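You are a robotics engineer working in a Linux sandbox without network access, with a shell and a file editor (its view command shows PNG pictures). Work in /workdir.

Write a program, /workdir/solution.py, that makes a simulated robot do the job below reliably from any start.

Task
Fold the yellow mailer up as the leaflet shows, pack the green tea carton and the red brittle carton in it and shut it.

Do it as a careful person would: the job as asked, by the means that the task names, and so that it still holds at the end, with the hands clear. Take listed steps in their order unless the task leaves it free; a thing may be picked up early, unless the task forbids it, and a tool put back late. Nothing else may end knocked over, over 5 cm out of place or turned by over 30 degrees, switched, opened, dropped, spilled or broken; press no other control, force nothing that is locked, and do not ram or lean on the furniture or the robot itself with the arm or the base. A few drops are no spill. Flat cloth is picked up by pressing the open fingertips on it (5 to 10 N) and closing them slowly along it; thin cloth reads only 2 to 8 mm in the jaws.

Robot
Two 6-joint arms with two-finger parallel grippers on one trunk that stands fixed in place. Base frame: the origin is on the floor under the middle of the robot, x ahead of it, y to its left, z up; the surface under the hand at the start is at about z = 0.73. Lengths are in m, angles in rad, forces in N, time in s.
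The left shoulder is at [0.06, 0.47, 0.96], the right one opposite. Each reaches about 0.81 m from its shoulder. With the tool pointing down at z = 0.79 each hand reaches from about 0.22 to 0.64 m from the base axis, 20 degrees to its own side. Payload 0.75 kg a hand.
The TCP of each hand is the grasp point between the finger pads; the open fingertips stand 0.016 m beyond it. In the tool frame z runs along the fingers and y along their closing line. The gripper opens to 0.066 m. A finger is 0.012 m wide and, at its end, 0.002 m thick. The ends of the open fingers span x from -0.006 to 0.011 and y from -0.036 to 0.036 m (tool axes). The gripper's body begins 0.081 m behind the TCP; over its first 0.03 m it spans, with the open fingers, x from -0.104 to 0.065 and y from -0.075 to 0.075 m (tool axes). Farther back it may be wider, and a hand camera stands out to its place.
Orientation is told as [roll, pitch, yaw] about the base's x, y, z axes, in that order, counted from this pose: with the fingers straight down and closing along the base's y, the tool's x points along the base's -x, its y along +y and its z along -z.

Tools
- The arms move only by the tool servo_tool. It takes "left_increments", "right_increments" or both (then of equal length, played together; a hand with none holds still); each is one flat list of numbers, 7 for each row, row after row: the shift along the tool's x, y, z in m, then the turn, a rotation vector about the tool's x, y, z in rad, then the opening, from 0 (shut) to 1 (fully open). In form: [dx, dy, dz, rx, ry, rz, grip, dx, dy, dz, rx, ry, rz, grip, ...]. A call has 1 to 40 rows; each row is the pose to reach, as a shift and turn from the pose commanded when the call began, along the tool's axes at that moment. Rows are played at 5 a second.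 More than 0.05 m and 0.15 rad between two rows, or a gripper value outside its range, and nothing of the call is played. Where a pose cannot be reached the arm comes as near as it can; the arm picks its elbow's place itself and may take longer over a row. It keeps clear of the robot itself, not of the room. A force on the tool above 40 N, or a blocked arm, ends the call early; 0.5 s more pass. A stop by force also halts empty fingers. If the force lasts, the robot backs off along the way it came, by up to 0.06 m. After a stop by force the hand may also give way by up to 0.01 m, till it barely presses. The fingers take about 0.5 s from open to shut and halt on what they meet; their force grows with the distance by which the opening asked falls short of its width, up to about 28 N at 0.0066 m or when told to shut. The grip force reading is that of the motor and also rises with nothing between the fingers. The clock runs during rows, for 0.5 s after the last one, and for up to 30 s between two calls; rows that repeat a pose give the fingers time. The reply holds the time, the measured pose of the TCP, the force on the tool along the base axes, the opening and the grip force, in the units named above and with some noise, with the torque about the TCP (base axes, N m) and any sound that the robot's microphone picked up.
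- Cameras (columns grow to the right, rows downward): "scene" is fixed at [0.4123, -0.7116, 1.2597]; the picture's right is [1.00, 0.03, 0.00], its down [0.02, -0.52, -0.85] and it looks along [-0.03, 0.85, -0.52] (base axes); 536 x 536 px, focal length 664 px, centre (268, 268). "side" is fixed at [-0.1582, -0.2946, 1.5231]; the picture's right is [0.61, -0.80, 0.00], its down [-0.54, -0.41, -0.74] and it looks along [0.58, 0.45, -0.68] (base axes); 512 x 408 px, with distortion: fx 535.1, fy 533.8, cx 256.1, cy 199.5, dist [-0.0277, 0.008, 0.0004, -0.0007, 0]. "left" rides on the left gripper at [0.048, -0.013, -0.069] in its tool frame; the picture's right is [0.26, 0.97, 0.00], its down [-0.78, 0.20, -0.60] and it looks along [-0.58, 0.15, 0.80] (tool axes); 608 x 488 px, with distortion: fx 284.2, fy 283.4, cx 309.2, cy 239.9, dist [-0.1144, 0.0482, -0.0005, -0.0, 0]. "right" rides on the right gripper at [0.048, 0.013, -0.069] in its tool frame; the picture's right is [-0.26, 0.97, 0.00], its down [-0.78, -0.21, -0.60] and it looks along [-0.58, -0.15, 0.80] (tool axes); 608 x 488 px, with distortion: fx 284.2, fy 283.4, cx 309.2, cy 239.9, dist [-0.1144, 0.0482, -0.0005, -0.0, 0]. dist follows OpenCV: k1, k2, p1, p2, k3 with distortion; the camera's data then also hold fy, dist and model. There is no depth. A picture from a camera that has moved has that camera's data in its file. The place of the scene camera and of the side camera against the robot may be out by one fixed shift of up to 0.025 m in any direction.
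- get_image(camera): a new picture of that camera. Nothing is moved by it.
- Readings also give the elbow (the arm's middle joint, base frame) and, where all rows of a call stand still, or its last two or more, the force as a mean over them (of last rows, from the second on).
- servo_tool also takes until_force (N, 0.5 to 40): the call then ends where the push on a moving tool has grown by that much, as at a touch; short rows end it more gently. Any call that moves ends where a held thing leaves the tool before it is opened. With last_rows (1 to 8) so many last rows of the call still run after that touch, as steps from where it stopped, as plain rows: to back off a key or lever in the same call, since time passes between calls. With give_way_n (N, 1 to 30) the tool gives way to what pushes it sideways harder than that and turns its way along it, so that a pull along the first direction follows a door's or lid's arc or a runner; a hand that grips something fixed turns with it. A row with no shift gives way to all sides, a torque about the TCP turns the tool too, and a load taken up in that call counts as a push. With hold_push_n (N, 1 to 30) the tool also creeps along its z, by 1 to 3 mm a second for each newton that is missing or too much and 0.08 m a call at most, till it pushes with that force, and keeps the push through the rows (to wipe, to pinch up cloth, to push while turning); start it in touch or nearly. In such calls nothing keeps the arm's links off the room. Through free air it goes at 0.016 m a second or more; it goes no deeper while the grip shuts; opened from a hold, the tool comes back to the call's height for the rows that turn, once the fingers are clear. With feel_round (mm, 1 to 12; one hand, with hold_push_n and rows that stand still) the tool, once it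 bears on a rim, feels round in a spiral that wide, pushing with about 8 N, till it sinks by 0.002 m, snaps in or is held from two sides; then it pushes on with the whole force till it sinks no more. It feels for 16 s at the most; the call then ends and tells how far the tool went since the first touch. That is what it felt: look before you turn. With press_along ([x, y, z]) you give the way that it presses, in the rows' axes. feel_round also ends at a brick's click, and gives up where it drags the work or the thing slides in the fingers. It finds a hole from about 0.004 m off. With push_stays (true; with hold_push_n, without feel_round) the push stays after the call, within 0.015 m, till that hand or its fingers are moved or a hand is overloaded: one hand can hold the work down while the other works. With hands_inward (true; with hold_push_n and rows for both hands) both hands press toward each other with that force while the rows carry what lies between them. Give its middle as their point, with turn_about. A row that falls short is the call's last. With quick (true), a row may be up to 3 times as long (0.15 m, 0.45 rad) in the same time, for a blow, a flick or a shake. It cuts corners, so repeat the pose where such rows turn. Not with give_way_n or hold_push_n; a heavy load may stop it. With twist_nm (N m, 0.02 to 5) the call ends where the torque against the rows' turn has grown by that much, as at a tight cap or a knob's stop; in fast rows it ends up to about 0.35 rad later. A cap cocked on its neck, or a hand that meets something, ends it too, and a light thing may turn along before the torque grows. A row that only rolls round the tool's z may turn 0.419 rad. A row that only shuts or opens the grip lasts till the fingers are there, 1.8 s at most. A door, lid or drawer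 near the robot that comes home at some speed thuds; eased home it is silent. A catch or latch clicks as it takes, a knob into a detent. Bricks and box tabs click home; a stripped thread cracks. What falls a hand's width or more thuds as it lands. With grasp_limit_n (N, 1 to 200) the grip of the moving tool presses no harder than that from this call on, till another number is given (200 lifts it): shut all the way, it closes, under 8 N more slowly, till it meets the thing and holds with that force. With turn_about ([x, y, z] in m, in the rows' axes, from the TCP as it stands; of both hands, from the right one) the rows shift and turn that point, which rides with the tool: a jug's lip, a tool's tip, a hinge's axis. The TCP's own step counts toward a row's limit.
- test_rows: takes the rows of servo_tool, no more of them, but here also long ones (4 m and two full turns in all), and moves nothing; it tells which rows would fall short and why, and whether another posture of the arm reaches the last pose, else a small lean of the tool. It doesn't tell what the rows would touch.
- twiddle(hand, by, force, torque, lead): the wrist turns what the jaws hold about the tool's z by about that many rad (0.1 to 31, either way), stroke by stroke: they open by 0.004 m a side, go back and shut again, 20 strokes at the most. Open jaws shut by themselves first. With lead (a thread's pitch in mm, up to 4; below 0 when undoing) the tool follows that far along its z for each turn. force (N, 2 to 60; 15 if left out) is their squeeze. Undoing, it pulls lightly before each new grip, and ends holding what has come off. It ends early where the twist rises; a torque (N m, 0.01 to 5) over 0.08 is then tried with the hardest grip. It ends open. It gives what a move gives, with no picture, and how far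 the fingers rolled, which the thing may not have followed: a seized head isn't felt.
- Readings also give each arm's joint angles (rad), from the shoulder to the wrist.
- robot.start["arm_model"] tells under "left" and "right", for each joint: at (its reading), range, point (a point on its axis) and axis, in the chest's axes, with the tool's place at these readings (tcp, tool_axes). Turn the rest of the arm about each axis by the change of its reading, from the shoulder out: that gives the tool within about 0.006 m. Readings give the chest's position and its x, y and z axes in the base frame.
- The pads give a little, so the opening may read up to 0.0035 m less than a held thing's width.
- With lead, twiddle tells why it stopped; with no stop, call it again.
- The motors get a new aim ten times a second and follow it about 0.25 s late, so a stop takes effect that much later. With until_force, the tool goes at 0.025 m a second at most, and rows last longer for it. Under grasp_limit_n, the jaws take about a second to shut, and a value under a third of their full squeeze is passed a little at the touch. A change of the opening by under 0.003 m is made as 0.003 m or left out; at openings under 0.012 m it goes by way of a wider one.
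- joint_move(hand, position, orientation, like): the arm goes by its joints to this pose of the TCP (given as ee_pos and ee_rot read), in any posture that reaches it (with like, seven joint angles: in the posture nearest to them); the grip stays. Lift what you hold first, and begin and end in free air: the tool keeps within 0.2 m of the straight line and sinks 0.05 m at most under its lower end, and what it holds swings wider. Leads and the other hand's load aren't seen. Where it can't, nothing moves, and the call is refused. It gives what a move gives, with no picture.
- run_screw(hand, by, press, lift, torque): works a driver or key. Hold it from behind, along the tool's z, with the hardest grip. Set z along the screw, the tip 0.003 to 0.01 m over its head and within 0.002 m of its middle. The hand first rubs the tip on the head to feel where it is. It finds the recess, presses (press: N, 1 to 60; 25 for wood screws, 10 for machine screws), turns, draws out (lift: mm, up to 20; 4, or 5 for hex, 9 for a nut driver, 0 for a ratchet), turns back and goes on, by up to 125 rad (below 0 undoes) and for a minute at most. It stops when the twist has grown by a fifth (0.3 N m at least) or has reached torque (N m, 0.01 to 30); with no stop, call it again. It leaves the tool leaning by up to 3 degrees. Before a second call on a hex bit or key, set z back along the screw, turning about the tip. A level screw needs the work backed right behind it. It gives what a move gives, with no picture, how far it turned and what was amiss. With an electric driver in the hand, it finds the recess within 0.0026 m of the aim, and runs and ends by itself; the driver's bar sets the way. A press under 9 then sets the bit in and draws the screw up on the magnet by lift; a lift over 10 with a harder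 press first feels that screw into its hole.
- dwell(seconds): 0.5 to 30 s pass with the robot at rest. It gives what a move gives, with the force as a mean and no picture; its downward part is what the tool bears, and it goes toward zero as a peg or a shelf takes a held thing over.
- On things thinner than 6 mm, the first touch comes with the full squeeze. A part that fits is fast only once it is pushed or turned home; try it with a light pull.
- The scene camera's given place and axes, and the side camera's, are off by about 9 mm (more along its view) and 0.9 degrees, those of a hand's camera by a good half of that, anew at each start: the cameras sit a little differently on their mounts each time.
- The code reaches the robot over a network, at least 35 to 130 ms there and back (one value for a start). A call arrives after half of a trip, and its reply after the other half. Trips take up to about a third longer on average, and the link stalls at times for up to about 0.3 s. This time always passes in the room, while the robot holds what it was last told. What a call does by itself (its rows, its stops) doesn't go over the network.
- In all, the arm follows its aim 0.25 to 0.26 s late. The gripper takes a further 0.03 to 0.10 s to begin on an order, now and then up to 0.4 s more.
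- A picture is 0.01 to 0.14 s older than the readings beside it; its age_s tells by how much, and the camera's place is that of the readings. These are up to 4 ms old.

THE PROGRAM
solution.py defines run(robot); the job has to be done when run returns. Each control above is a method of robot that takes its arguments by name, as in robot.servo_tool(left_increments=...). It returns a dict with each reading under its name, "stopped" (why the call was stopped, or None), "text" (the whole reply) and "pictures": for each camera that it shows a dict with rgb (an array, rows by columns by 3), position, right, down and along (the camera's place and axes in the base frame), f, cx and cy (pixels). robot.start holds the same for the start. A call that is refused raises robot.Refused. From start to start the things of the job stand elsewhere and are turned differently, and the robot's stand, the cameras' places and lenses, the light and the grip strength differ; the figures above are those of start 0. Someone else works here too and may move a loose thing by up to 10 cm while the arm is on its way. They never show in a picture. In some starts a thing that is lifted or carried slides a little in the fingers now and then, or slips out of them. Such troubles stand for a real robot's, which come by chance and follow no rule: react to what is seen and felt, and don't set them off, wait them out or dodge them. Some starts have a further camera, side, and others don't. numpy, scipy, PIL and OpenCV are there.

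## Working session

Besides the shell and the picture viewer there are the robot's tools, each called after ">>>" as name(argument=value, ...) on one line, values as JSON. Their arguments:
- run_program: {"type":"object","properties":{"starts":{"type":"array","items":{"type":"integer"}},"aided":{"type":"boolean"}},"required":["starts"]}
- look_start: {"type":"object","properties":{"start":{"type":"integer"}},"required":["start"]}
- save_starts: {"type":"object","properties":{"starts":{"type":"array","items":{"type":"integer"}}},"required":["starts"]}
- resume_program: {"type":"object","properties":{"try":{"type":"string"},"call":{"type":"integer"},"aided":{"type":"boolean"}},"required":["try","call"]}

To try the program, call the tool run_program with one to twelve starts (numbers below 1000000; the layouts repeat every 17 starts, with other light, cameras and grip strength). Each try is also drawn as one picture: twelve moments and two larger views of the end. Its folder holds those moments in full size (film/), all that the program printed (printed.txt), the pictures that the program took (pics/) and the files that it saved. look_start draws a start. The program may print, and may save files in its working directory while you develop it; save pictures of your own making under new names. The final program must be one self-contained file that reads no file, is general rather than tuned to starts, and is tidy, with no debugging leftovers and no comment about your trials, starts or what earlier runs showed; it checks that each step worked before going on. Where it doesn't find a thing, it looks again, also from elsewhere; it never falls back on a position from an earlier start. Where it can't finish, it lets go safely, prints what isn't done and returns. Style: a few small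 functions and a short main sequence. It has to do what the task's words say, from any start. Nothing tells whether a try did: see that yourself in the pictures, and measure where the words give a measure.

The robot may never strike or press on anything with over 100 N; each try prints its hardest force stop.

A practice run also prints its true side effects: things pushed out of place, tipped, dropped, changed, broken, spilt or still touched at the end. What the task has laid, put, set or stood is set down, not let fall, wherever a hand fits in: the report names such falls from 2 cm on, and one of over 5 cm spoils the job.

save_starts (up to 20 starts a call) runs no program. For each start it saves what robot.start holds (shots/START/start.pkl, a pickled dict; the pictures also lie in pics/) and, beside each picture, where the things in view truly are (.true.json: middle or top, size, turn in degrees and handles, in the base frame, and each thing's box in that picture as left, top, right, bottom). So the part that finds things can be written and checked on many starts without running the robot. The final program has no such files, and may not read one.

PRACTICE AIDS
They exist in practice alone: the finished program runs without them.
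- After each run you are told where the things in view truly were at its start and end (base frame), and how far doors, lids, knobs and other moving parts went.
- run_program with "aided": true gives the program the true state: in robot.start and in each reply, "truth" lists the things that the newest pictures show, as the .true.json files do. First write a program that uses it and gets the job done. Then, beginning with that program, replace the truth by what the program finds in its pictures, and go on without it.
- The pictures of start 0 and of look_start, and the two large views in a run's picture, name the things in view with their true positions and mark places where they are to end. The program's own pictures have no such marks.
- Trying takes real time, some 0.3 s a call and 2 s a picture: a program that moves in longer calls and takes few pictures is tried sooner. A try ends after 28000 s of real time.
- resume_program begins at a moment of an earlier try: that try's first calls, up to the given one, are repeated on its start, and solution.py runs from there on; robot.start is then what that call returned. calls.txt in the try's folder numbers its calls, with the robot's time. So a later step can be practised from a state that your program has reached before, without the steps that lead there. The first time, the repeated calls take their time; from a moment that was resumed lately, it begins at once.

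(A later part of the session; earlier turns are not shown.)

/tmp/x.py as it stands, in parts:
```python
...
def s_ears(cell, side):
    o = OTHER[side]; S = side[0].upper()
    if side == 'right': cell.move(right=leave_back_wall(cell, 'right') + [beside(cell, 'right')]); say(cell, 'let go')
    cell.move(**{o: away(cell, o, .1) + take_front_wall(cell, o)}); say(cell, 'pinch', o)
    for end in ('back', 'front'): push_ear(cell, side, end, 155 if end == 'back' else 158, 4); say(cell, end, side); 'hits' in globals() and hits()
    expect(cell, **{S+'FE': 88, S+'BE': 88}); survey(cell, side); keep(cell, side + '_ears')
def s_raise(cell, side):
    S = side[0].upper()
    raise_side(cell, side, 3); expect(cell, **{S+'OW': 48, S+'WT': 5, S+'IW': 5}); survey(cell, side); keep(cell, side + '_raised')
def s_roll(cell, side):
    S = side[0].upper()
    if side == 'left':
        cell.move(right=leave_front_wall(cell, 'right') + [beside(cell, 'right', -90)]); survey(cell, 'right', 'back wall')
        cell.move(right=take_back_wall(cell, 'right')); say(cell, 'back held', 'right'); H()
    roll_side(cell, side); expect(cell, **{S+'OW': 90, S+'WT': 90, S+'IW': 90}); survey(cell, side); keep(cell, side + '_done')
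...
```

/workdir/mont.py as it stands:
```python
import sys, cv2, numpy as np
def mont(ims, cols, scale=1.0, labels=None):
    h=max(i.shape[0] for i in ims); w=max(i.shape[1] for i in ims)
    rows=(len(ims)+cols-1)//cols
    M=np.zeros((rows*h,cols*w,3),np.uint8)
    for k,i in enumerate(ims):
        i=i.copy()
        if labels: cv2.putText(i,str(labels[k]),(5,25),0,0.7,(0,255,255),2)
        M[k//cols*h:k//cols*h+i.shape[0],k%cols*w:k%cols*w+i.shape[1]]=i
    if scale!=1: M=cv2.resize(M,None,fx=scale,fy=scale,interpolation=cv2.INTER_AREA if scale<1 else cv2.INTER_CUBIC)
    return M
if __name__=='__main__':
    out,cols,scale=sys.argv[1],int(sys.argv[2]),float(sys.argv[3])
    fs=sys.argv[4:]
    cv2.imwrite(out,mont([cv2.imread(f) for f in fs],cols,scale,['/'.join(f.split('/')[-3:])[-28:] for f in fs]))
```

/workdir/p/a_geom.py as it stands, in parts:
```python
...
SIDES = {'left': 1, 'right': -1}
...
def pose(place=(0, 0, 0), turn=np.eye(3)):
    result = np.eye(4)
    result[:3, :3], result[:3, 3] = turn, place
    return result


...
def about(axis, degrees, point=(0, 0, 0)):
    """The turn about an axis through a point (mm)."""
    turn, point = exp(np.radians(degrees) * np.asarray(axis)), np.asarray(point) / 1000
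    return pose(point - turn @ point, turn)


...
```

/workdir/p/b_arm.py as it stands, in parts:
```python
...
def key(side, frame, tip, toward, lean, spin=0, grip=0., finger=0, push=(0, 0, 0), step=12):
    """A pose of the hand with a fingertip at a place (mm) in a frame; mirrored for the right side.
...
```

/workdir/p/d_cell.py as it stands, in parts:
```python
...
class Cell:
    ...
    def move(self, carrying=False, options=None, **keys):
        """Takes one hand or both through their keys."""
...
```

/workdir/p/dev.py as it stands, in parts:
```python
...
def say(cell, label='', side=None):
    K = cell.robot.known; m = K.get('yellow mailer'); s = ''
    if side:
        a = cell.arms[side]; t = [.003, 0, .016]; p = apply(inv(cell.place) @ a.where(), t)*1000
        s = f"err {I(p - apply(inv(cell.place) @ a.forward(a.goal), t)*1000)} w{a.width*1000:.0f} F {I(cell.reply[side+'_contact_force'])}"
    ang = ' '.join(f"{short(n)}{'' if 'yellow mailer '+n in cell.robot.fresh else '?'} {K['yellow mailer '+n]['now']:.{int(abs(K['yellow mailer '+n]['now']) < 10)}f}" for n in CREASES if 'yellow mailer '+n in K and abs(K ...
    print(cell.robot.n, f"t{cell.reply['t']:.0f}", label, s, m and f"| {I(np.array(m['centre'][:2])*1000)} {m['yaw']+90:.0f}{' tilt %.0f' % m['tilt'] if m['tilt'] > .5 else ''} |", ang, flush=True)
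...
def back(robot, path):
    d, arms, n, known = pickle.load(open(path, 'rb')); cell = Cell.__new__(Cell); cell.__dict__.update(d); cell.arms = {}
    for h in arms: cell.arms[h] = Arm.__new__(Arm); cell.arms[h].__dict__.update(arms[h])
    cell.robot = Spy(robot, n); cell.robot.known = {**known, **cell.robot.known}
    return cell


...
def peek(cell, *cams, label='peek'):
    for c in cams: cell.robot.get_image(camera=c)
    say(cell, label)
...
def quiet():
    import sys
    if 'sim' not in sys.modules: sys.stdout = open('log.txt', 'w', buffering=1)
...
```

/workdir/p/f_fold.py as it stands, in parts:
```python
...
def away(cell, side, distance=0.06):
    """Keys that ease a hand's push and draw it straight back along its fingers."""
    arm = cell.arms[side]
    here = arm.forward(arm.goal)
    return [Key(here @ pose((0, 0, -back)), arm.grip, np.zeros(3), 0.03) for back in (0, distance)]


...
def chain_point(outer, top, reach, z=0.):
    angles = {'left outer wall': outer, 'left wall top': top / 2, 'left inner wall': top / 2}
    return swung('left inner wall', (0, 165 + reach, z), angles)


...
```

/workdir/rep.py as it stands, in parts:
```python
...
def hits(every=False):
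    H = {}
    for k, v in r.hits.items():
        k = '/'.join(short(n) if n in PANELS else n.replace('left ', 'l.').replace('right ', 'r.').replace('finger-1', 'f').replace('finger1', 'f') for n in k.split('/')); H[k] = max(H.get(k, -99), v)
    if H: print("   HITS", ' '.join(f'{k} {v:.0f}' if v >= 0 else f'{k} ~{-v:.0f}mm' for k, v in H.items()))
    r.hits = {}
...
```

```bash
cd /workdir && cat rep.py sim.py mkp; ls runs | tail -5; ls runs/039*; cat runs/039*/log.txt
```

```text
"replica harness: python3 rep.py experiment.py 'code'"
import sim, sys, glob
for f in sorted(glob.glob('/workdir/p/[a-w]_*.py')) + ['/workdir/p/dev.py', sys.argv[1]]: exec(compile(open(f).read(), f, 'exec'))
def new(n=9, **k):
    global r, cell
    r = sim.Robot(n, **k); cell = Cell(Spy(r)); use_truth(cell); return cell
def save(name): pickle.dump((r.dump(), {h: a.__dict__ for h, a in cell.arms.items()}, {k: v for k, v in cell.__dict__.items() if k not in ('robot', 'arms')}), open(f'/workdir/v/{name}.rep', 'wb'))
def load(name, **k):
    new(place=(.38, .12, 0), **k); x, arms, d = pickle.load(open(f'/workdir/v/{name}.rep', 'rb')); r.load(x); cell.__dict__.update(d); cell.robot.note(r.start)
    for h in arms: cell.arms[h].__dict__.update(arms[h])
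    return cell
def put(name, x, y, yaw, z=0):
    r.d.joint(name).qpos[:] = [x, y, .74+z, np.cos(np.radians(yaw/2)), 0, 0, np.sin(np.radians(yaw/2))]; r.d.joint(name).qvel[:] = 0
def parked(): put('red brittle carton', .56, -.13, 0); put('green tea carton', .4, .56, 0)
def setup(place=(.367, .09, 0), latch=(), **ang):
    new(place=place); r.d.joint('base').qpos[:] = r.m.qpos0[:7]; r.d.qvel[:] = 0; r.d.qpos[r.ci] = 0; r.rest[:] = 0; parked(); full = {short(n): n for n in CREASES}
    for h in latch:
        for n, a in (('outer wall', 90), ('wall top', 90), ('inner wall', 90), ('front ear', 90), ('back ear', 90)): ang.setdefault(short(h + ' ' + n), a)
        r.d.eq_active[r.m.equality(h + ' tab').id] = 1
    for k, a in ang.items():
        i = r.names.index(full[k]); r.d.qpos[r.ci[i]] = np.radians(a); r.rest[:, i] = np.radians(a)
    r.step(.5); cell.robot.note(r.reply()); use_truth(cell); r.hits = {}
sheet = dict(n=250)
def hits(every=False):
    H = {}
    for k, v in r.hits.items():
        k = '/'.join(short(n) if n in PANELS else n.replace('left ', 'l.').replace('right ', 'r.').replace('finger-1', 'f').replace('finger1', 'f') for n in k.split('/')); H[k] = max(H.get(k, -99), v)
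    if H: print("   HITS", ' '.join(f'{k} {v:.0f}' if v >= 0 else f'{k} ~{-v:.0f}mm' for k, v in H.items()))
    r.hits = {}
try: exec(sys.argv[2])
finally:
    if r.frames: r.sheet(**sheet)
    else: cv2.imwrite('/workdir/v/s.png', np.zeros((8, 8, 3), 'u1'))
    hits()
"Own rough replica of the cell, for designing motions."
import sys, pickle, numpy as np, mujoco, cv2
sys.path.insert(0, '/workdir/src')
from kin import *
from geo import start as load_start, truth as load_truth
from mont import mont
LID = 'lid'; TH = 2.6; cardmu = 0.45; LEAF = 0.61
def rect(x0, x1, y0, y1): return [(x0, y0), (x1, y0), (x1, y1), (x0, y1)]
def sym(P): return P + [(x, -y) for x, y in P]
PAN = {'base': (None, None, None, 0, rect(-56.5, 56.5, -93.2, 93.2)),
       'front wall': ('base', (-56.5, 0), (0, 1, 0), 180, rect(-121, -56.5, -90, 90)),
       'back wall': ('base', (56.5, 0), (0, -1, 0), 180, rect(56.5, 121.5, -90, 90)),
       'lid': ('back wall', (121.5, 0), (0, -1, 0), 164, rect(121.5, 231.4, -82, 82)),
       'tuck flap': ('lid', (231.4, 0), (0, -1, 0), 155, sym([(231.4, 77.5), (269, 77.5), (279.5, 74.7), (287.2, 67), (290, 56.5)]))}
for side, s in (('left', 1), ('right', -1)):
    f = lambda P, m=1: [(m*x, s*y) for x, y in P]; ear = [(60, 90), (60, 138), (63, 142), (104, 142), (117, 117), (119, 90)]
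    PAN[side+' front ear'] = ('front wall', (0, s*90), (s, 0, 0), 59, f(ear, -1))
    PAN[side+' back ear'] = ('back wall', (0, s*90), (s, 0, 0), 59, f(ear))
    PAN[side+' outer wall'] = ('base', (0, s*93.2), (s, 0, 0), 113, f(rect(-57.5, 57.5, 93.2, 158.3)))
    PAN[side+' wall top'] = (side+' outer wall', (0, s*158.3), (s, 0, 0), 108, f(rect(-53.8, 53.8, 158.3, 165)))
    PAN[side+' inner wall'] = (side+' wall top', (0, s*165), (s, 0, 0), 108, f([(-53.8, 165), (53.8, 165), (51, 228.4), (-51, 228.4)]))
    PAN[side+' lid wing'] = ('lid', (0, s*82), (s, 0, 0), 99, f([(124.6, 82), (127.5, 95), (134.6, 108), (147.8, 122), (170, 138), (205, 138), (224, 83)]))
KP = np.array([100, 265, 227, 40, 80, 20.]); FR = np.array([.006, .011, .007, .003, .002, .004]); BI = np.array([0, -.007, .002, 0, 0, 0])
S = lambda v: ' '.join(f'{x:.6g}' for x in np.ravel(v))
def quat(R): return np.roll(Rot.from_matrix(R).as_quat(), 1)
FINGER = [(x, y, 16-h) for x, y, h in [(-1.7, 0, 0), (8.7, 0, 0), (-1.7, 2, 0), (8.7, 2, 0), (-28, 4.6, 60), (28.5, 4.6, 58), (-26, 24, 52), (26, 24, 52), (-28, 25.5, 62), (28.5, 25.5, 62),
          (-20, 6, 82), (20, 6, 82), (-20, 25.5, 82), (20, 25.5, 82), (-20, 6, 97), (20, 6, 97), (-20, 25.5, 97), (20, 25.5, 97)]]
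MUGS = [.29,.31,.30,.29,.28,.25,.228,.285,.32,.32,.33,.31,.30,.31,.24,.30,.31]
def build(st, th, kc, mu, M=None, MUG=-.228):
    A = []; W = []; ACT = []; EQ = []; EX = []
    def panel(n):
        par, o, ax, L, P = PAN[n]; V = [(x, y, z) for x, y in P for z in (0, TH)]
        A.append(f'<mesh name="{n}" vertex="{S(np.array(V)/1000)}"/>'); k = kc*L/1000*57.3
        if par: j = f'<joint name="{n}" pos="{S(np.r_[o, TH/2]/1000)}" axis="{S(ax)}" stiffness="{3*k}" damping="{k*0.03}" armature="2e-5" frictionloss="1e-6" solreffriction="0.004 1" solimpfriction="0.999 0.9999 0.001" range="{-.1 if n == LID else -1.5} {1.92 if "inner" in n else 3.02}"/>'; pq = ''
        else: j = '<freejoint name="base"/>'; pq = f'pos="{S(M[:3, 3])}" quat="{S(quat(M[:3, :3]))}"'
        return f'<body name="{n}" {pq}>{j}<geom name="{n}" type="mesh" mesh="{n}" density="173" friction="{cardmu}" rgba="0.9 0.72 0.2 1"/>' + ''.join(panel(c) for c in PAN if PAN[c][0] == n) + '</body>'
    W.append(panel('base'))
    for side, s in (('left', 1), ('right', -1)):
        EX += [(side+' outer wall', side+' inner wall')]
        EQ.append(f'<connect name="{side} tab" site1="{side} tab" site2="{side} slot" active="false" solref="0.01 1"/>')
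        W[0] = W[0].replace(f'<geom name="{side} inner wall"', f'<site name="{side} tab" pos="0 {s*.2284} .0013"/><geom name="{side} tabs" type="box" pos="0 {s*.2295} .0013" size=".04 .0015 .0013" mass="0" contype="8" conaffinity="0" friction=".45" rgba="0.9 0.72 0.2 1"/><geom name="{side} inner wall"').replace('<geom name="base"', f'<site name="{side} slot" pos="0 {s*.0865} .003"/><geom name="base"')
    W[0] = W[0].replace('<geom name="base"', '<geom name="slots" type="box" pos="0 0 -.0024" size=".05 .0843 .005" mass="0" contype="0" conaffinity="8" friction=".45" rgba="0.9 0.72 0.2 1"/><geom name="base"')
    for n, size, m, col in (('green tea carton', (.0525, .022, .0095), .045, '0.1 0.5 0.3'), ('red brittle carton', (.055, .021, .0085), .075, '0.7 0.1 0.1')):
        t = th[n]; W.append(f'<body name="{n}" pos="{S([*t["centre"][:2], .73+size[2]])}" quat="{S(quat(exp([0, 0, np.radians(t["yaw"])])))}"><freejoint name="{n}"/><geom name="{n}" type="box" size="{S(size)}" mass="{m}" friction="0.38" rgba="{col} 1"/></body>')
    for f in (1, -1): A.append(f'<mesh name="finger{f}" vertex="{S(np.array(FINGER)*[1, f, 1]/1000)}"/>')
    for h in ('left', 'right'):
        k = Kin(st, h); x = ''; ct = 2 if h == 'left' else 4; col = '0.35 0.35 0.5 1' if h == 'left' else '0.5 0.35 0.35 1'
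        G = lambda n, t: f'<geom name="{h} {n}" {t} rgba="{col}" friction="{mu}" priority="1" mass="0.02" contype="{ct}" conaffinity="{7-ct}"/>'
        cap = lambda n, a, b, r: G(n, f'type="capsule" fromto="{S(a)} {S(b)}" size="{r}"')
        box = lambda n, x0, x1, y0, y1, h0, h1: G(n, f'type="box" pos="{S(np.array([x0+x1, y0+y1, 32-h0-h1])/2000)}" size="{S(np.array([x1-x0, y1-y0, h1-h0])/2000)}"')
        for i in range(6):
            x += f'<body name="{h}{i}" gravcomp="1"><inertial pos="{S(k.pt[min(i+1, 5)])}" mass="{[.8, .6, .3, .3, .15, .3][i]}" diaginertia=".001 .001 .001"/><joint name="{h}{i}" pos="{S(k.pt[i])}" axis="{S(k.ax[i])}" ref="{k.at[i]}" frictionloss="{FR[i]*KP[i]}" damping="{KP[i]*0.09}" armature="{KP[i]*0.002}" solreffriction="0.004 1" solimpfriction="0.99 0.999 0.001"/>'
            ACT.append(f'<position name="{h}{i}" joint="{h}{i}" kp="{KP[i]}"/>')
            if i == 1: x += cap('upper', k.pt[1], k.pt[2], .03)
            if i == 3: x += cap('fore', k.pt[2], k.pt[4], .03)
        sy = -13 if h == 'left' else 13
        x += f'<body name="{h} tool" pos="{S(k.T0[:3, 3])}" quat="{S(quat(k.T0[:3, :3]))}" gravcomp="1">' + box('rail', -28, 28, -75, 75, 97, 115) + box('motor', -35, 15, -20, 20, 115, 200) + box('block', -112, -35, -22, 22, 113, 155) + box('cam', 28, 65, sy-12, sy+12, 85, 110)
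        for f in (1, -1): x += f'<body name="{h} f{f}" gravcomp="1"><joint name="{h} f{f}" type="slide" axis="0 {f} 0" range="0 0.033" damping="30" armature="0.3"/>' + G(f'finger{f}', f'type="mesh" mesh="finger{f}"') + '</body>'
        EQ.append(f'<joint joint1="{h} f1" joint2="{h} f-1" solref="0.004 1" solimp="0.99 0.999 0.001"/>'); EX.append((f'{h} f1', f'{h} f-1'))
        ACT.append(f'<position name="{h} grip" joint="{h} f1" kp="17000" forcerange="-56 56"/>')
        W.append(x + '</body>'*7)
    return f'''<mujoco><compiler angle="radian"/><option timestep="0.002" integrator="implicitfast" cone="elliptic" impratio="20" noslip_iterations="3"/>
<default><geom solref="0.004 1" solimp="0.98 0.995 0.001"/></default><asset>{"".join(A)}</asset>
<worldbody><geom name="table" type="plane" pos="0 0 0.73" size="2 2 .1" friction="0.38" rgba="0.45 0.3 0.22 1"/><geom name="shelf" type="box" pos="0.02 0 0.815" size="0.14 0.6 0.018" rgba=".3 .3 .3 1"/><body pos="{LEAF} 0.135 0.73" euler="0 0 0.1"><body euler="0 0.44 0"><geom name="leaflet" type="box" pos="0.003 0 0.16" size="0.003 0.19 0.16" rgba=".5 .5 .5 1"/></body></body><body><geom name="tray" type="box" pos="0.4 {MUG-.07} 0.738" size="0.22 0.11 0.008" rgba=".5 .5 .5 1"/><geom name="mugs" type="box" pos="0.38 {MUG-.065} 0.77" size="0.12 0.065 0.04" rgba=".5 .5 .5 1"/></body>{"".join(W)}</worldbody>
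<contact>{"".join(f'<exclude body1="{a}" body2="{b}"/>' for a, b in EX)}</contact><equality>{"".join(EQ)}</equality><actuator>{"".join(ACT)}</actuator></mujoco>'''
class Refused(Exception): pass
class Robot:
    Refused = Refused
    def __init__(s, n=9, kc=0.018, mu=1.3, yld=23.5, place=None, keep=0.56):
        s.keep = keep
        st = load_start(n); th = load_truth(n); t = th['yellow mailer']; s.yld = np.radians(yld)
        mug = -.228 if place else -MUGS[n % 17]
        global LEAF; LEAF = .61 if place else max(.61, t['centre'][0] + .31)
        place = place or (*t['centre'][:2], t['yaw']+90)
        s.m = m = mujoco.MjModel.from_xml_string(build(st, th, kc, mu, pose([*place[:2], .73], exp([0, 0, np.radians(place[2])])), mug)); s.d = d = mujoco.MjData(m)
        s.kin = {h: Kin(st, h) for h in ('left', 'right')}; s.names = [n for n in PAN if n != 'base']
        s.ci = np.array([m.joint(n).qposadr[0] for n in s.names]); s.qi = {h: np.array([m.joint(f'{h}{i}').qposadr[0] for i in range(6)]) for h in s.kin}
        s.ai = {h: m.actuator(h+'0').id for h in s.kin}; s.cmd = {}; s.aim = {}; s.f = {}; s.g = {}; s.gf = {}
        for h, k in s.kin.items():
            s.aim[h] = k.at.copy(); s.f[h] = k.at.copy(); s.cmd[h] = k.T0; s.g[h] = 1.; s.gf[h] = 1.
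            d.joint(h+' f1').qpos = d.joint(h+' f-1').qpos = .033
        s.rest = np.zeros((2, len(s.ci))); s.frames = []; s.every = None; s.hits = {}; s.views = [(-150, 35), (-90, 5), (180, 10)]; s.calls = 0
        N = [m.geom(i).name for i in range(m.ngeom)]; arm = lambda n: n.split()[-1] in ('upper', 'fore', 'rail', 'motor', 'block', 'cam', 'finger1', 'finger-1')
        s.pairs = [(a, b) for a in range(m.ngeom) for b in range(m.ngeom) if arm(N[a]) and (not arm(N[b]) and N[b] != 'slots' and ('finger' not in N[a] or N[b] in ('shelf', 'leaflet', 'tray', 'mugs')) and 'upper' not in N[a] or arm(N[b]) and N[a][0] == 'l' and N[b][0] == 'r')]
        s.step(0.3); s.start = dict(st, **s.reply())
    def step(s, dt):
        m, d = s.m, s.d
        for _ in range(round(dt/0.01)):
            for h in s.kin:
                s.f[h] += (s.aim[h]-s.f[h])*0.08; d.ctrl[s.ai[h]:s.ai[h]+6] = s.f[h]-BI
                s.gf[h] += np.clip(s.g[h]-s.gf[h], -.02, .02); d.ctrl[s.ai[h]+6] = s.gf[h]*.033 - (.003 if s.gf[h] < 1e-6 else 0)
            q = d.qpos[s.ci]; a = np.abs(q); fast = np.sign(q)*np.clip(s.keep*(a-.21), 0, 9); slow = np.sign(q)*np.clip(s.keep*1.17*(a-.21), 0, 9)
            R = s.rest[0]; R = np.where(q > 0, np.maximum(R, fast), np.minimum(R, np.where(fast < 0, fast, R))); R = R + np.where(q > 0, np.maximum(slow-R, 0), 0)*0.01/3.5; R = np.minimum(R, q+s.yld*1.2)
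            s.rest = np.array([R, np.clip(s.rest[1], q-.0105, q+.0105)]); band = np.clip(.14*(R-.8), 0, .11); m.qpos_spring[s.ci] = (s.rest[0]-band+2*s.rest[1])/3; J = [m.joint(n).id for n in s.names] if not hasattr(s, 'J') else s.J; s.J = J; m.dof_frictionloss[m.jnt_dofadr[J]] = np.abs(band)*m.jnt_stiffness[J]/3+1e-7
            mujoco.mj_step(m, d, 5)
            for h in s.kin:
                e = m.equality(h+' tab').id
                if not d.eq_active[e] and np.linalg.norm(d.site(h+' tab').xpos-d.site(h+' slot').xpos) < .0015: d.eq_active[e] = 1; print('   click', h)
        f = np.zeros(6)
        for i, (a, b) in enumerate(d.contact.geom):
            na, nb = m.geom(a).name, m.geom(b).name; arm = [n.split()[-1] in ('upper', 'fore', 'rail', 'motor', 'block', 'cam', 'finger1', 'finger-1') for n in (na, nb)]
            if any(arm): mujoco.mj_contactForce(m, d, i, f); key = f'{na}/{nb}'; s.hits[key] = max(s.hits.get(key, 0), f[0], 0)
        for a, b in s.pairs:
            if np.linalg.norm(d.geom_xpos[a]-d.geom_xpos[b]) < m.geom_rbound[a]+m.geom_rbound[b]+.012 or b == 0:
                x = mujoco.mj_geomDistance(m, d, a, b, .012, None)
                if 0 < x < .012: key = f'{m.geom(a).name}/{m.geom(b).name}'; s.hits[key] = max(s.hits.get(key, -99), -x*1000)
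        if s.every and d.time >= s.next: s.snap(); s.next = d.time + s.every - 1e-6
    def film(s, every): s.every = every; s.next = s.d.time
    def snap(s): s.frames.append((s.d.time, s.d.qpos.copy()))
    def T(s, n): b = s.d.body(n); return pose(b.xpos, b.xmat.reshape(3, 3))
    def angles(s): return dict(zip(s.names, np.degrees(s.d.qpos[s.ci])))
    def reply(s):
        d = s.d; r = dict(t=d.time, stopped=None, text='')
        for h, k in s.kin.items():
            q = d.qpos[s.qi[h]]; T = k.fk(q); r[h+'_ee_pos'] = T[:3, 3]; r[h+'_ee_rot'] = to_rpy(T[:3, :3]); r[h+'_joint angles'] = np.insert(q, 2, 0)
            r[h+'_width'] = float(2*d.joint(h+' f1').qpos[0]); r[h+'_finger_force'] = abs(d.actuator(h+' grip').force[0])/2
            r[h+'_contact_force'] = (-np.linalg.pinv(k.jac(q).T) @ (KP*(s.f[h]-BI-q)))[:3].round(1)
        def ent(n, name, c):
            T = s.T(n); return dict(name=name, centre=(T @ np.r_[c, 1])[:3], yaw=np.degrees(np.arctan2(T[1, 0], T[0, 0])), tilt=np.degrees(np.arccos(min(1, T[2, 2]))))
        r['truth'] = [ent('base', 'yellow mailer', [0, 0, .0013])] + [ent(n, n, [0, 0, 0]) for n in ('green tea carton', 'red brittle carton')]
        r['truth'][0]['yaw'] -= 90
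        r['truth'] += [dict(name='yellow mailer '+n, now=a) for n, a in s.angles().items()]
        return r
    def servo_tool(s, left_increments=None, right_increments=None, grasp_limit_n=None, **kw):
        R = {h: np.reshape(r, (-1, 7)) for h, r in (('left', left_increments), ('right', right_increments)) if r is not None}; s.calls += 1
        for h, r in R.items():
            if len(r) > 40: raise Refused('rows')
            P = [np.eye(4)] + [pose(x[:3], exp(x[3:6])) for x in r]
            for a, b in zip(P, P[1:]):
                e = diff(a, b); roll = np.linalg.norm((inv(a) @ b)[:2, 2]) < 1e-4 and np.linalg.norm(e[:3]) < 1e-4
                if np.linalg.norm(e[:3]) > .05 or np.linalg.norm(e[3:]) > (.419 if roll else .15): raise Refused(f'step {e}')
            if grasp_limit_n: s.m.actuator(h+' grip').forcerange = np.array([-2, 2])*min(28, grasp_limit_n)
        C = dict(s.cmd)
        for i in range(len(next(iter(R.values())))):
            Q = {}
            for h, r in R.items():
                s.cmd[h] = C[h] @ pose(r[i, :3], exp(r[i, 3:6])); Q[h], e = s.kin[h].ik(s.cmd[h], s.aim[h]); s.g[h] = r[i, 6]
                if e > 1e-3: print('   SHORT', h, i, e)
            for w in (.5, 1):
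                for h in R: s.aim[h] = s.aim[h] + (Q[h]-s.aim[h])*w
                s.step(.1)
        for _ in range(6): s.step(.1)
        return s.reply()
    def dwell(s, seconds): s.step(seconds); return s.reply()
    def get_image(s, camera):
        p = dict(s.start['pictures'][camera]); C = pose(p['position'], Rot.from_matrix(np.array([p['right'], p['down'], p['along']]).T).as_matrix())
        if camera in s.kin: C = s.T(camera+' tool') @ inv(s.kin[camera].T0) @ C
        H, W = p['rgb'].shape[:2]; k = 2 if camera in s.kin else 1
        if camera not in _R:
            uv = (np.mgrid[:H//k, :W//k][::-1].reshape(2, -1).T+.5)*k-.5
            xy = cv2.undistortPoints(uv[:, None], np.array([[p['f'], 0, p['cx']], [0, p.get('fy', p['f']), p['cy']], [0, 0, 1.]]), np.array(p.get('dist', [0.]*5), float))[:, 0]
            _R[camera] = np.c_[xy, np.ones(len(xy))]
        rays = _R[camera] @ C[:3, :3].T; o = C[:3, 3]; m, d = s.m, s.d
        Z = np.where(rays[:, 2] < -1e-3, (.73-o[2])/np.minimum(rays[:, 2], -1e-3), 99); im = np.where((Z < 99)[:, None], [[95., 62, 44]], [[120., 120, 120]]); rn = rays/np.linalg.norm(rays, axis=1)[:, None]
        for g in range(1, m.ngeom):
            if m.geom(g).name in (camera+' cam', 'slots') or m.geom(g).name.split()[-1] in ('fore', 'upper') and camera in s.kin and m.geom(g).name.startswith(camera): continue
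            V = hull(m, g)[0] @ d.geom_xmat[g].reshape(3, 3).T + d.geom_xpos[g]; c = V.mean(0)-o; rad = np.linalg.norm(V-V.mean(0), axis=1).max(); dist = np.linalg.norm(c)
            ix = np.arange(len(rays)) if dist <= rad else np.flatnonzero(rn @ c > np.sqrt(dist**2-rad**2))
            if not len(ix): continue
            E = np.unique(ConvexHull(V).equations.round(6), axis=0); den = rays[ix] @ E[:, :3].T; t = -(E[:, :3] @ o + E[:, 3])/(den+1e-15)
            tin = np.where(den < 0, t, -9); face = tin.argmax(1); tin = tin.max(1); hit = (tin < np.where(den > 0, t, 99).min(1)) & (tin > 0) & (tin < Z[ix])
            col = m.geom_rgba[g, :3]*200 if m.geom_rgba[g, 0] > .6 or m.geom_rgba[g, 0] < .2 else np.full(3, 45.)
            Z[ix[hit]] = tin[hit]; im[ix[hit]] = col*(0.62+0.33*(E[face[hit], :3] @ [-.35, -.45, .8]))[:, None]
        p.update(rgb=cv2.resize(np.uint8(im).reshape(H//k, W//k, 3), (W, H)), position=C[:3, 3], right=C[:3, 0], down=C[:3, 1], along=C[:3, 2]); s.last = p['rgb']
        return dict(s.reply(), pictures={camera: p})
    def dump(s):
        return pickle.dumps((s.d.qpos.copy(), s.d.qvel.copy(), s.d.time, s.d.eq_active.copy(), s.rest, s.m.actuator_forcerange.copy(), s.cmd, s.aim, s.f, s.g, s.gf))
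    def load(s, x):
        s.d.qpos[:], s.d.qvel[:], s.d.time, s.d.eq_active[:], s.rest, s.m.actuator_forcerange[:], s.cmd, s.aim, s.f, s.g, s.gf = pickle.loads(x); mujoco.mj_forward(s.m, s.d); s.start = dict(s.start, **s.reply())
    def render(s, qpos, az, el, n=300, span=0.26, centre=(0, 0, 0.09)):
        m = s.m; d = mujoco.MjData(m); d.qpos[:] = qpos; mujoco.mj_kinematics(m, d); az, el = np.radians([az, el])
        u = np.array([np.cos(az)*np.cos(el), np.sin(az)*np.cos(el), np.sin(el)]); r = np.array([-np.sin(az), np.cos(az), 0]); up = np.cross(u, r)
        c = d.body('base').xpos*[1, 1, 0] + [0, 0, .73] + centre; Z = np.full((n, n), -9.); im = np.full((n, n, 3), (60, 75, 105), 'u1'); ID = np.zeros((n, n), int); k = 0
        Y, X = np.mgrid[:n, :n]
        for g in range(2, m.ngeom):
            if m.geom(g).name in ('leaflet', 'tray', 'mugs', 'slots'): continue
            V, F = hull(m, g); P = (V @ d.geom_xmat[g].reshape(3, 3).T + d.geom_xpos[g] - c) @ np.c_[r, -up, u]*(n/2/span) + [n/2, n/2, 0]
            for f in F:
                p = P[f]; nn = np.cross(p[1]-p[0], p[2]-p[0]); nn /= np.linalg.norm(nn)+1e-12
                if nn[2] > -1e-3: continue
                x0, y0 = np.clip(p[:, :2].min(0), 0, n).astype(int); x1, y1 = np.clip(p[:, :2].max(0)+2, 0, n).astype(int)
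                if x1 <= x0 or y1 <= y0: continue
                mk = np.zeros((y1-y0, x1-x0), 'u1'); cv2.fillConvexPoly(mk, ((p[:, :2]-[x0, y0])*16).astype('i4'), 1, shift=4); sl = np.s_[y0:y1, x0:x1]
                z = np.clip(p[0, 2] - (nn[0]*(X[sl]-p[0, 0]) + nn[1]*(Y[sl]-p[0, 1]))/nn[2], p[:, 2].min(), p[:, 2].max())/1000; w = (mk > 0) & (z > Z[sl])
                Z[sl][w] = z[w]; ID[sl][w] = g; im[sl][w] = 255*m.geom_rgba[g, 2::-1]*(0.55+0.45*abs(nn @ [.35, .55, .76]))
        im[(ID != np.roll(ID, 1, 0)) | (ID != np.roll(ID, 1, 1))] //= 2
        return im
    def sheet(s, out='v/s.png', views=None, cols=6, n=300, k=12, **kw):
        fr = s.frames if len(s.frames) <= k else [s.frames[i] for i in np.linspace(0, len(s.frames)-1, k).astype(int)]; views = views or s.views; ims = []; lab = []
        for a in range(0, len(fr), cols):
            for v in views:
                row = fr[a:a+cols]; ims += [s.render(q, *v, n=n, **kw) for t, q in row] + [np.zeros((n, n, 3), 'u1')]*(cols-len(row)); lab += [f'{t:.1f}' for t, q in row] + ['']*(cols-len(row))
        cv2.imwrite('/workdir/'+out, mont(ims, cols, 1, lab))
_H = {}; _R = {}
from scipy.spatial import ConvexHull
def hull(m, g):
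    from scipy.spatial import ConvexHull
    if g not in _H:
        t, z = m.geom_type[g], m.geom_size[g]
        if t == 7: i = m.geom_dataid[g]; V = m.mesh_vert[m.mesh_vertadr[i]:][:m.mesh_vertnum[i]].astype(float)
        elif t == 6: V = np.array([(a, b, c) for a in (-1, 1) for b in (-1, 1) for c in (-1, 1)])*z
        else: V = np.array([(z[0]*np.cos(a), z[0]*np.sin(a), c*(z[1]+z[0]*.7)) for a in np.arange(8)*np.pi/4 for c in (-1, 1)])
        H = ConvexHull(V); F = [f if np.cross(V[f[1]]-V[f[0]], V[f[2]]-V[f[0]]) @ e[:3] > 0 else f[::-1] for f, e in zip(H.simplices, H.equations)]; _H[g] = V, F
    return _H[g]
if __name__ == '__main__':
    import time; t = time.time(); r = Robot(); print(time.time()-t); r.step(3); print(time.time()-t, r.d.ncon); r.snap(); r.sheet(cols=1, n=400, span=.4); print(time.time()-t, r.reply()['truth'][:4])
#!/bin/bash
cd /workdir; cat p/[a-w]_*.py p/dev.py "$@" > solution.py; python3 -m py_compile solution.py; date
035_start9
036_start9
037_start9
038_start9
039_start9
calls.txt
film
film.png
left_done.state
log.txt
pics
printed.txt
solution.py
survey151.pkl
survey170.pkl
151   SEE 175 0.63 377,118,-2 moved 0,0,0 vs 3,-2,0 FW 87(90) LWT 5(10) LIW 5(1) RFE -17
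152 t314 back held err -2,1,0 w2 F 8,6,4 | 371,118 -2 | FW 87 BW 87 LFE? 89 LBE? 92 LOW? 47 LWT 10 RFE -17
153 t320 upright err 1,6,-1 w65 F -3,8,2 | 370,117 -1 | LOW 90 LWT 20 LIW 7.4
154 t322    .0 err 3,7,0 w65 F -4,7,4 | 369,116 -1 | LFE 91 LWT 51 LIW 11
155 t324    .3 err 3,3,2 w66 F 1,2,4 | 369,116 -1 | LWT 86
156 t325    .6 err 2,0,4 w50 F 1,0,6 | 369,116 -1 | LWT 98 LIW 32
157 t326    .9 err 2,-3,5 w44 F 1,-4,4 | 368,116 -1 | LIW 39
157 t326 down err 2,-3,5 w44 F 1,-4,4 | 368,116 -1 | 
158 t327    .0 err 2,-4,4 w28 F 6,-7,-3 | 369,117 -1 | LBE 90 LIW 58
159 t329    .3 err 2,-8,5 w19 F 4,-9,0 | 369,117 -1 | LWT 89 LIW 75
160 t330    .6 err 3,-8,6 w18 F -1,0,1 | 369,118 -2 | LWT 86 LIW 80
161 t331    .9 err 2,-8,6 w18 F 0,0,-1 | 369,118 -2 | 
161 t331 squeeze err 2,-8,6 w18 F 0,0,-1 | 369,118 -2 | 
162 t332    .0 err 2,-7,5 w18 F 3,-3,17 | 368,118 -2 | LIW 82
163 t333    .3 err 2,-7,5 w18 F 1,-2,7 | 368,118 -2 | 
164 t334    .6 err 2,-7,5 w17 F 1,0,0 | 368,118 -2 | LWT 83 LIW 84
164 t334 seated err 2,-7,5 w17 F 1,0,0 | 368,118 -2 | 
165 t336 open err 2,-6,5 w26 F 0,1,0 | 368,118 -2 | LIW 80
166 t337 out err 3,0,2 w26 F 5,-5,-4 | 367,118 -1 | LFE 89 LOW 51 LWT 54 LIW 46
170   SEE 96 0.62 371,116,-1 moved -6,-2,1 vs 4,-2,0 BW 87 LOW 100(51) LWT 88(54) LIW 88(46)
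STATE left_done at call 170
171 t337 peek  | 367,118 -1 | 
```

```bash
cd /workdir && cat > p/x17.py <<'E'
def H(): 'hits' in globals() and hits()
def true(cell, n): return cell.robot.known['yellow mailer ' + n]['now']
def roll_side(cell, side):
    def jaws(tip, grip=1., step=9, lean=0, x=6):
        frame = cell.place @ pose(np.array([x, SIDES[side] * tip[1], tip[2]]) / 1000) @ about((0, -1, 0), 28)
        return key(side, frame, (0, 0, 0), -90, lean, 180, grip, -1, step=step)
    def shut(grip, z=7, lean=0): return jaws((0, 95 - max(66 * grip, 5), z), grip, lean=lean)
    def do(label, way): cell.move(**{side: way}); say(cell, label, side); H()
    do('upright', [jaws((0, 205, 130), step=None), jaws((0, 215, 55), step=25), jaws((0, 150, 68), step=14), jaws((0, 100, 82), step=12), jaws((0, 78, 88))])
    way = []
    for turn in np.linspace(50, 158, 12):
        tip = chain_point(90, turn, np.interp(turn, (50, 90, 140, 158), (32, 50, 54, 61)), -1)
        way.append(jaws(tip, min(1, (np.interp(turn, (95, 125), (120, 97)) - tip[1]) / 66)))
    do('down', way[:10]); do('low', way[10:])
    do('close', [shut(g) for g in (.42, .35, .28)])
    do('squeeze', [shut(g) for g in (.2, .1, 0, 0, 0)])
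    for i in range(2):
        if true(cell, side + ' wall top') + true(cell, side + ' inner wall') > 176: break
        do('wiggle-', [shut(0, lean=-6)] * 2); do('wiggle+', [shut(0, lean=6)] * 2)
    do('level', [shut(0)] * 2)
    do('ease', [shut(g) for g in (.05, .12, .12, .12)])
    do('open', [shut(.4)] * 4)
    do('out', away(cell, side, .11))
def go(cell):
    s_roll(cell, 'left'); peek(cell, 'scene')
    if true(cell, 'left outer wall') < 80: return
    s_ears(cell, 'right'); s_raise(cell, 'right'); s_roll(cell, 'right'); peek(cell, 'scene', 'side')
def run(robot):
    quiet(); go(back(robot, '/workdir/runs/038_start9/left_raised.state'))
E
cat p/x13.py p/x17.py > /tmp/x.py; time python3 rep.py /tmp/x.py "load('raised'); r.film(1.5); s_roll(cell,'left'); sheet.update(k=12,views=[(-150,35),(90,10)])"
```

```text
5   SEE 146 0.60 377,121,-1 moved 2,-3,-1 vs 0,-2,0 
6 t14 back held err 1,0,0 w2 F 15,10,2 | 375,122 1 | FW 85 BW 86 LFE 88 LBE 88 LOW 47 LWT 7.9 LIW 1.9
   HITS FW/r.f 26 BW/r.f 29
7 t21 upright err 0,5,-2 w66 F -8,14,5 | 372,121 2 | LFE 90 LBE 90 LOW 91 LWT 26 LIW 13
   HITS BW/r.f 27 LIW/l.f 2 RBE/r.f 3
8 t25 down err 1,-1,2 w48 F 0,-2,12 | 372,121 2 | LWT 76 LIW 61
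   HITS BW/r.f 14 RBE/r.f 4 LIW/l.f 3 l.block/TF ~6mm l.block/lid ~11mm
9 t26 low err 2,-2,2 w35 F 0,-4,12 | 372,121 2 | LOW 88 LWT 82 LIW 74
   HITS BW/r.f 14 RBE/r.f 3 LIW/l.f 1 l.block/lid ~5mm l.block/TF ~6mm LOW/l.f 1 l.block/LLW ~5mm l.cam/FW ~2mm l.cam/LFE ~9mm l.cam/LWT ~10mm l.cam/LIW ~9mm
10 t27 close err 2,-1,4 w20 F 5,-11,3 | 372,121 2 | LWT 80 LIW 89
   HITS BW/r.f 30 RBE/r.f 5 LIW/l.f 4 l.block/lid ~4mm l.block/TF ~9mm l.block/LLW ~4mm l.cam/FW 21 l.cam/LFE ~4mm l.cam/LOW ~7mm l.cam/LWT ~2mm l.cam/LIW ~2mm LOW/l.f 14
11 t29 squeeze err 3,0,4 w7 F -3,5,2 | 372,121 1 | LOW 90 LIW 102
   HITS l.cam/FW 5 BW/r.f 30 LOW/l.f 31 LIW/l.f 25 l.block/lid ~4mm l.block/TF ~9mm l.block/LLW ~4mm l.cam/LFE ~2mm l.cam/LOW ~1mm l.cam/LWT ~1mm l.cam/LIW ~2mm
12 t30 level err 3,0,4 w7 F -3,4,3 | 372,121 1 | 
   HITS l.cam/FW 4 BW/r.f 27 LOW/l.f 30 LIW/l.f 23 l.block/lid ~4mm l.block/TF ~9mm l.block/LLW ~4mm l.cam/LFE ~2mm l.cam/LOW ~1mm l.cam/LWT ~1mm l.cam/LIW ~2mm
   click left
13 t31 ease err 3,-1,4 w9 F 3,-5,-2 | 372,121 1 | FW 87 LWT 83 LIW 98
   HITS BW/r.f 29 LOW/l.f 20 LIW/l.f 17 l.block/lid ~4mm l.block/TF ~9mm l.cam/FW 6 l.cam/LFE ~2mm l.cam/LOW ~1mm l.cam/LWT ~1mm l.block/LLW ~4mm l.cam/LIW ~2mm
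14 t33 open err 5,7,4 w26 F -9,18,20 | 372,120 2 | FW 90 LWT 87 LIW 92
   HITS l.cam/FW 11 BW/r.f 27 l.block/lid ~2mm l.block/TF ~8mm l.block/LLW ~2mm l.cam/LFE ~2mm l.cam/LOW ~2mm l.cam/LWT 2 l.cam/LIW ~1mm RBE/r.f 4
15 t34 out err 0,0,0 w26 F 9,-10,-8 | 372,120 2 | 
   HITS l.cam/FW 10 BW/r.f 25 RBE/r.f 4 l.cam/LWT 2 l.block/lid ~2mm l.block/TF ~8mm l.block/LLW ~2mm l.cam/LFE ~2mm l.cam/LOW ~2mm l.cam/LIW ~1mm
19   SEE 43 0.44 369,121,2 moved -8,0,2 vs -3,1,0 BW 77(86)
real	0m11.224s
user	0m13.416s
sys	0m0.313s
```

View /workdir/v/s.png

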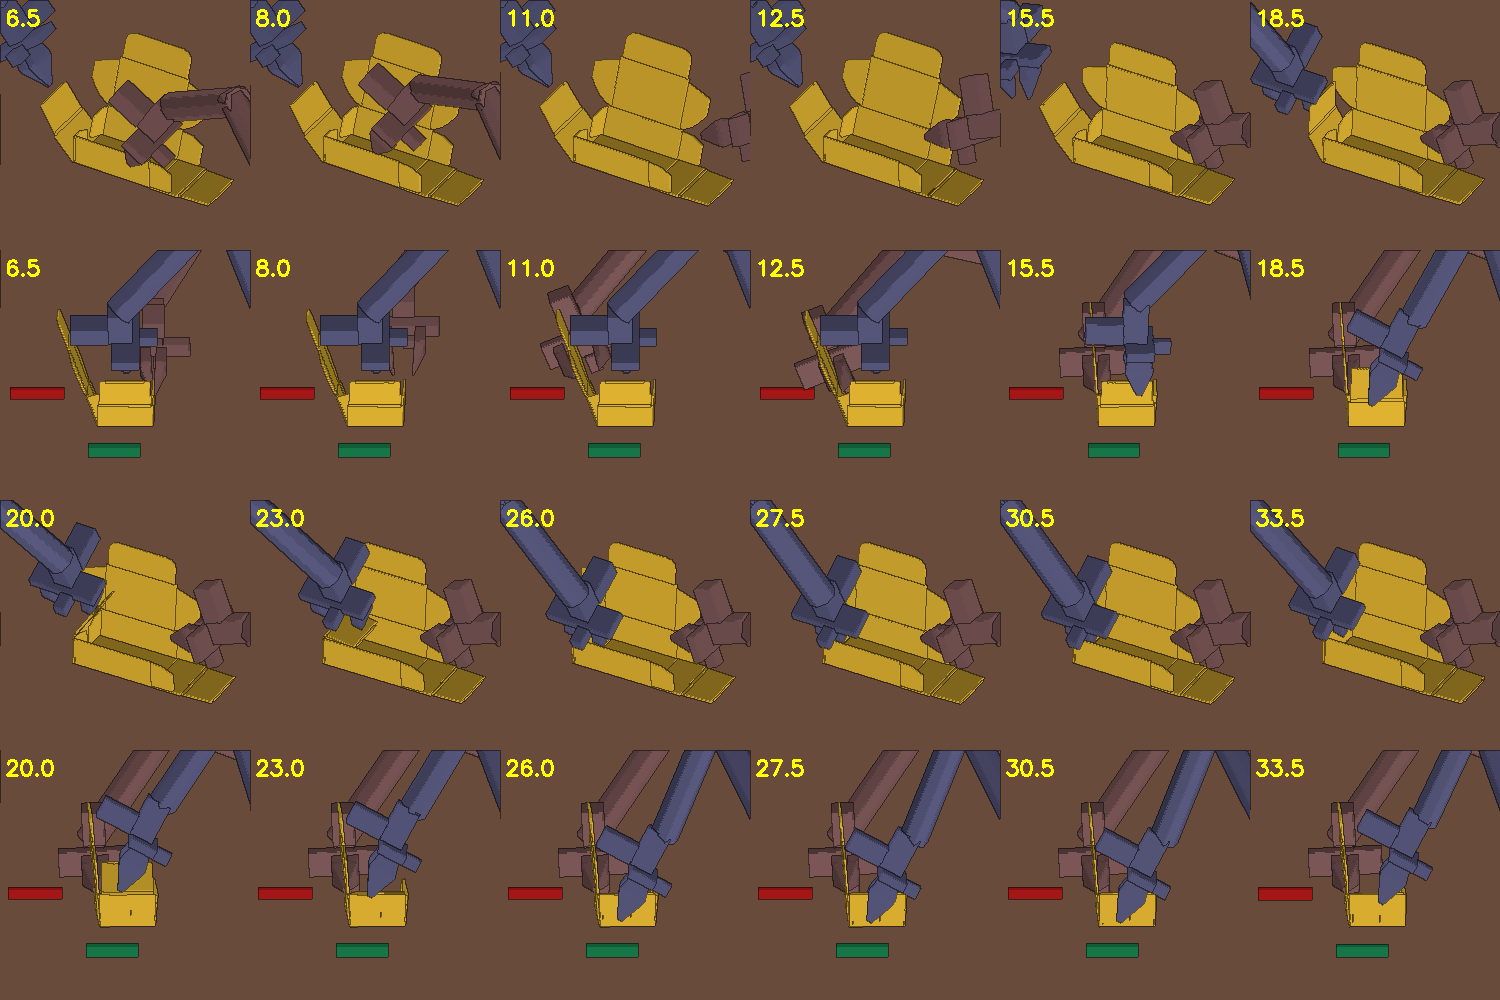

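```bash
cd /workdir && sed -i 's/lean=0, x=6)/lean=0, x=2)/; s/about((0, -1, 0), 28)/about((0, -1, 0), 26)/; s/def shut(grip, z=7,/def shut(grip, z=10,/' p/x17.py && cat p/x13.py p/x17.py > /tmp/x.py; time python3 rep.py /tmp/x.py "load('raised'); r.film(1.5); s_roll(cell,'left'); sheet.update(k=12,views=[(-150,35),(90,10)])" | cut -c1-220; ./mkp p/x13.py p/x17.py
```

```text
5   SEE 146 0.60 377,121,-1 moved 2,-3,-1 vs 0,-2,0 
6 t14 back held err 1,0,0 w2 F 15,10,2 | 375,122 1 | FW 85 BW 86 LFE 88 LBE 88 LOW 47 LWT 7.9 LIW 1.9
   HITS FW/r.f 26 BW/r.f 29
7 t20 upright err 0,5,-2 w66 F -9,13,5 | 372,121 2 | LFE 90 LBE 90 LOW 91 LWT 26 LIW 13
   HITS BW/r.f 27 LIW/l.f 3 RBE/r.f 4
8 t24 down err 1,-1,2 w48 F 0,-2,11 | 372,121 2 | LWT 76 LIW 61
   HITS BW/r.f 14 RBE/r.f 5 LIW/l.f 2 l.block/TF ~5mm LOW/l.f 2 l.block/lid ~9mm
9 t26 low err 1,-2,2 w35 F 0,-3,12 | 372,121 2 | LOW 88 LWT 83 LIW 74
   HITS BW/r.f 14 RBE/r.f 5 LIW/l.f 2 l.block/lid ~3mm l.block/TF ~4mm l.block/LLW ~3mm LOW/l.f 1 l.cam/FW ~6mm l.cam/LIW ~10mm l.cam/LFE ~11mm l.cam/LWT ~11mm
10 t27 close err 2,-1,2 w19 F 7,-11,-4 | 372,121 2 | LIW 90
   HITS BW/r.f 14 RBE/r.f 4 LIW/l.f 5 l.block/lid ~3mm l.block/TF ~8mm l.block/LLW ~2mm l.cam/FW ~3mm l.cam/LFE ~6mm l.cam/LWT ~5mm l.cam/LIW ~5mm LOW/l.f 6 l.cam/LOW ~8mm
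11 t29 squeeze err 2,0,2 w7 F -2,4,-2 | 372,121 2 | LOW 90 LIW 99
   HITS BW/r.f 14 RBE/r.f 3 LOW/l.f 29 LIW/l.f 28 l.block/lid ~2mm l.block/TF ~8mm l.cam/FW ~3mm l.cam/LFE ~6mm l.cam/LOW ~5mm l.cam/LWT ~4mm l.cam/LIW ~5mm l.block/LLW ~2mm
12 t30 level err 2,0,2 w7 F -2,4,-2 | 372,121 2 | 
   HITS BW/r.f 14 RBE/r.f 2 LOW/l.f 28 LIW/l.f 28 l.block/lid ~2mm l.block/TF ~8mm l.block/LLW ~2mm l.cam/FW ~3mm l.cam/LFE ~6mm l.cam/LOW ~5mm l.cam/LWT ~5mm l.cam/LIW ~6mm
   click left
13 t31 ease err 2,-1,2 w9 F 5,-6,-6 | 372,121 2 | LWT 84 LIW 96
   HITS BW/r.f 14 RBE/r.f 2 LOW/l.f 19 LIW/l.f 18 l.block/LLW ~2mm l.cam/FW ~3mm l.cam/LFE ~6mm l.cam/LOW ~5mm l.cam/LWT ~5mm l.cam/LIW ~6mm l.block/lid ~2mm l.block/TF ~8mm
14 t33 open err 0,0,0 w26 F -7,11,8 | 372,121 2 | LIW 94
   HITS BW/r.f 14 RBE/r.f 2 l.block/lid ~3mm l.block/TF ~9mm l.block/LLW ~2mm l.cam/FW ~3mm l.cam/LFE ~6mm l.cam/LOW ~5mm l.cam/LIW ~6mm l.cam/LWT ~5mm
15 t34 out err 0,0,0 w26 F 9,-10,-7 | 372,121 2 | 
   HITS BW/r.f 14 RBE/r.f 2 l.block/lid ~4mm l.block/LLW ~3mm l.cam/FW ~3mm l.cam/LFE ~6mm l.cam/LOW ~10mm l.cam/LWT ~5mm l.cam/LIW ~6mm l.block/TF ~11mm
19   SEE 44 0.45 368,122,2 moved -8,0,3 vs -4,1,0 BW 80(86) LWT 91(85)
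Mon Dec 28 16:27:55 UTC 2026
real	0m9.655s
user	0m12.111s
sys	0m0.217s
```

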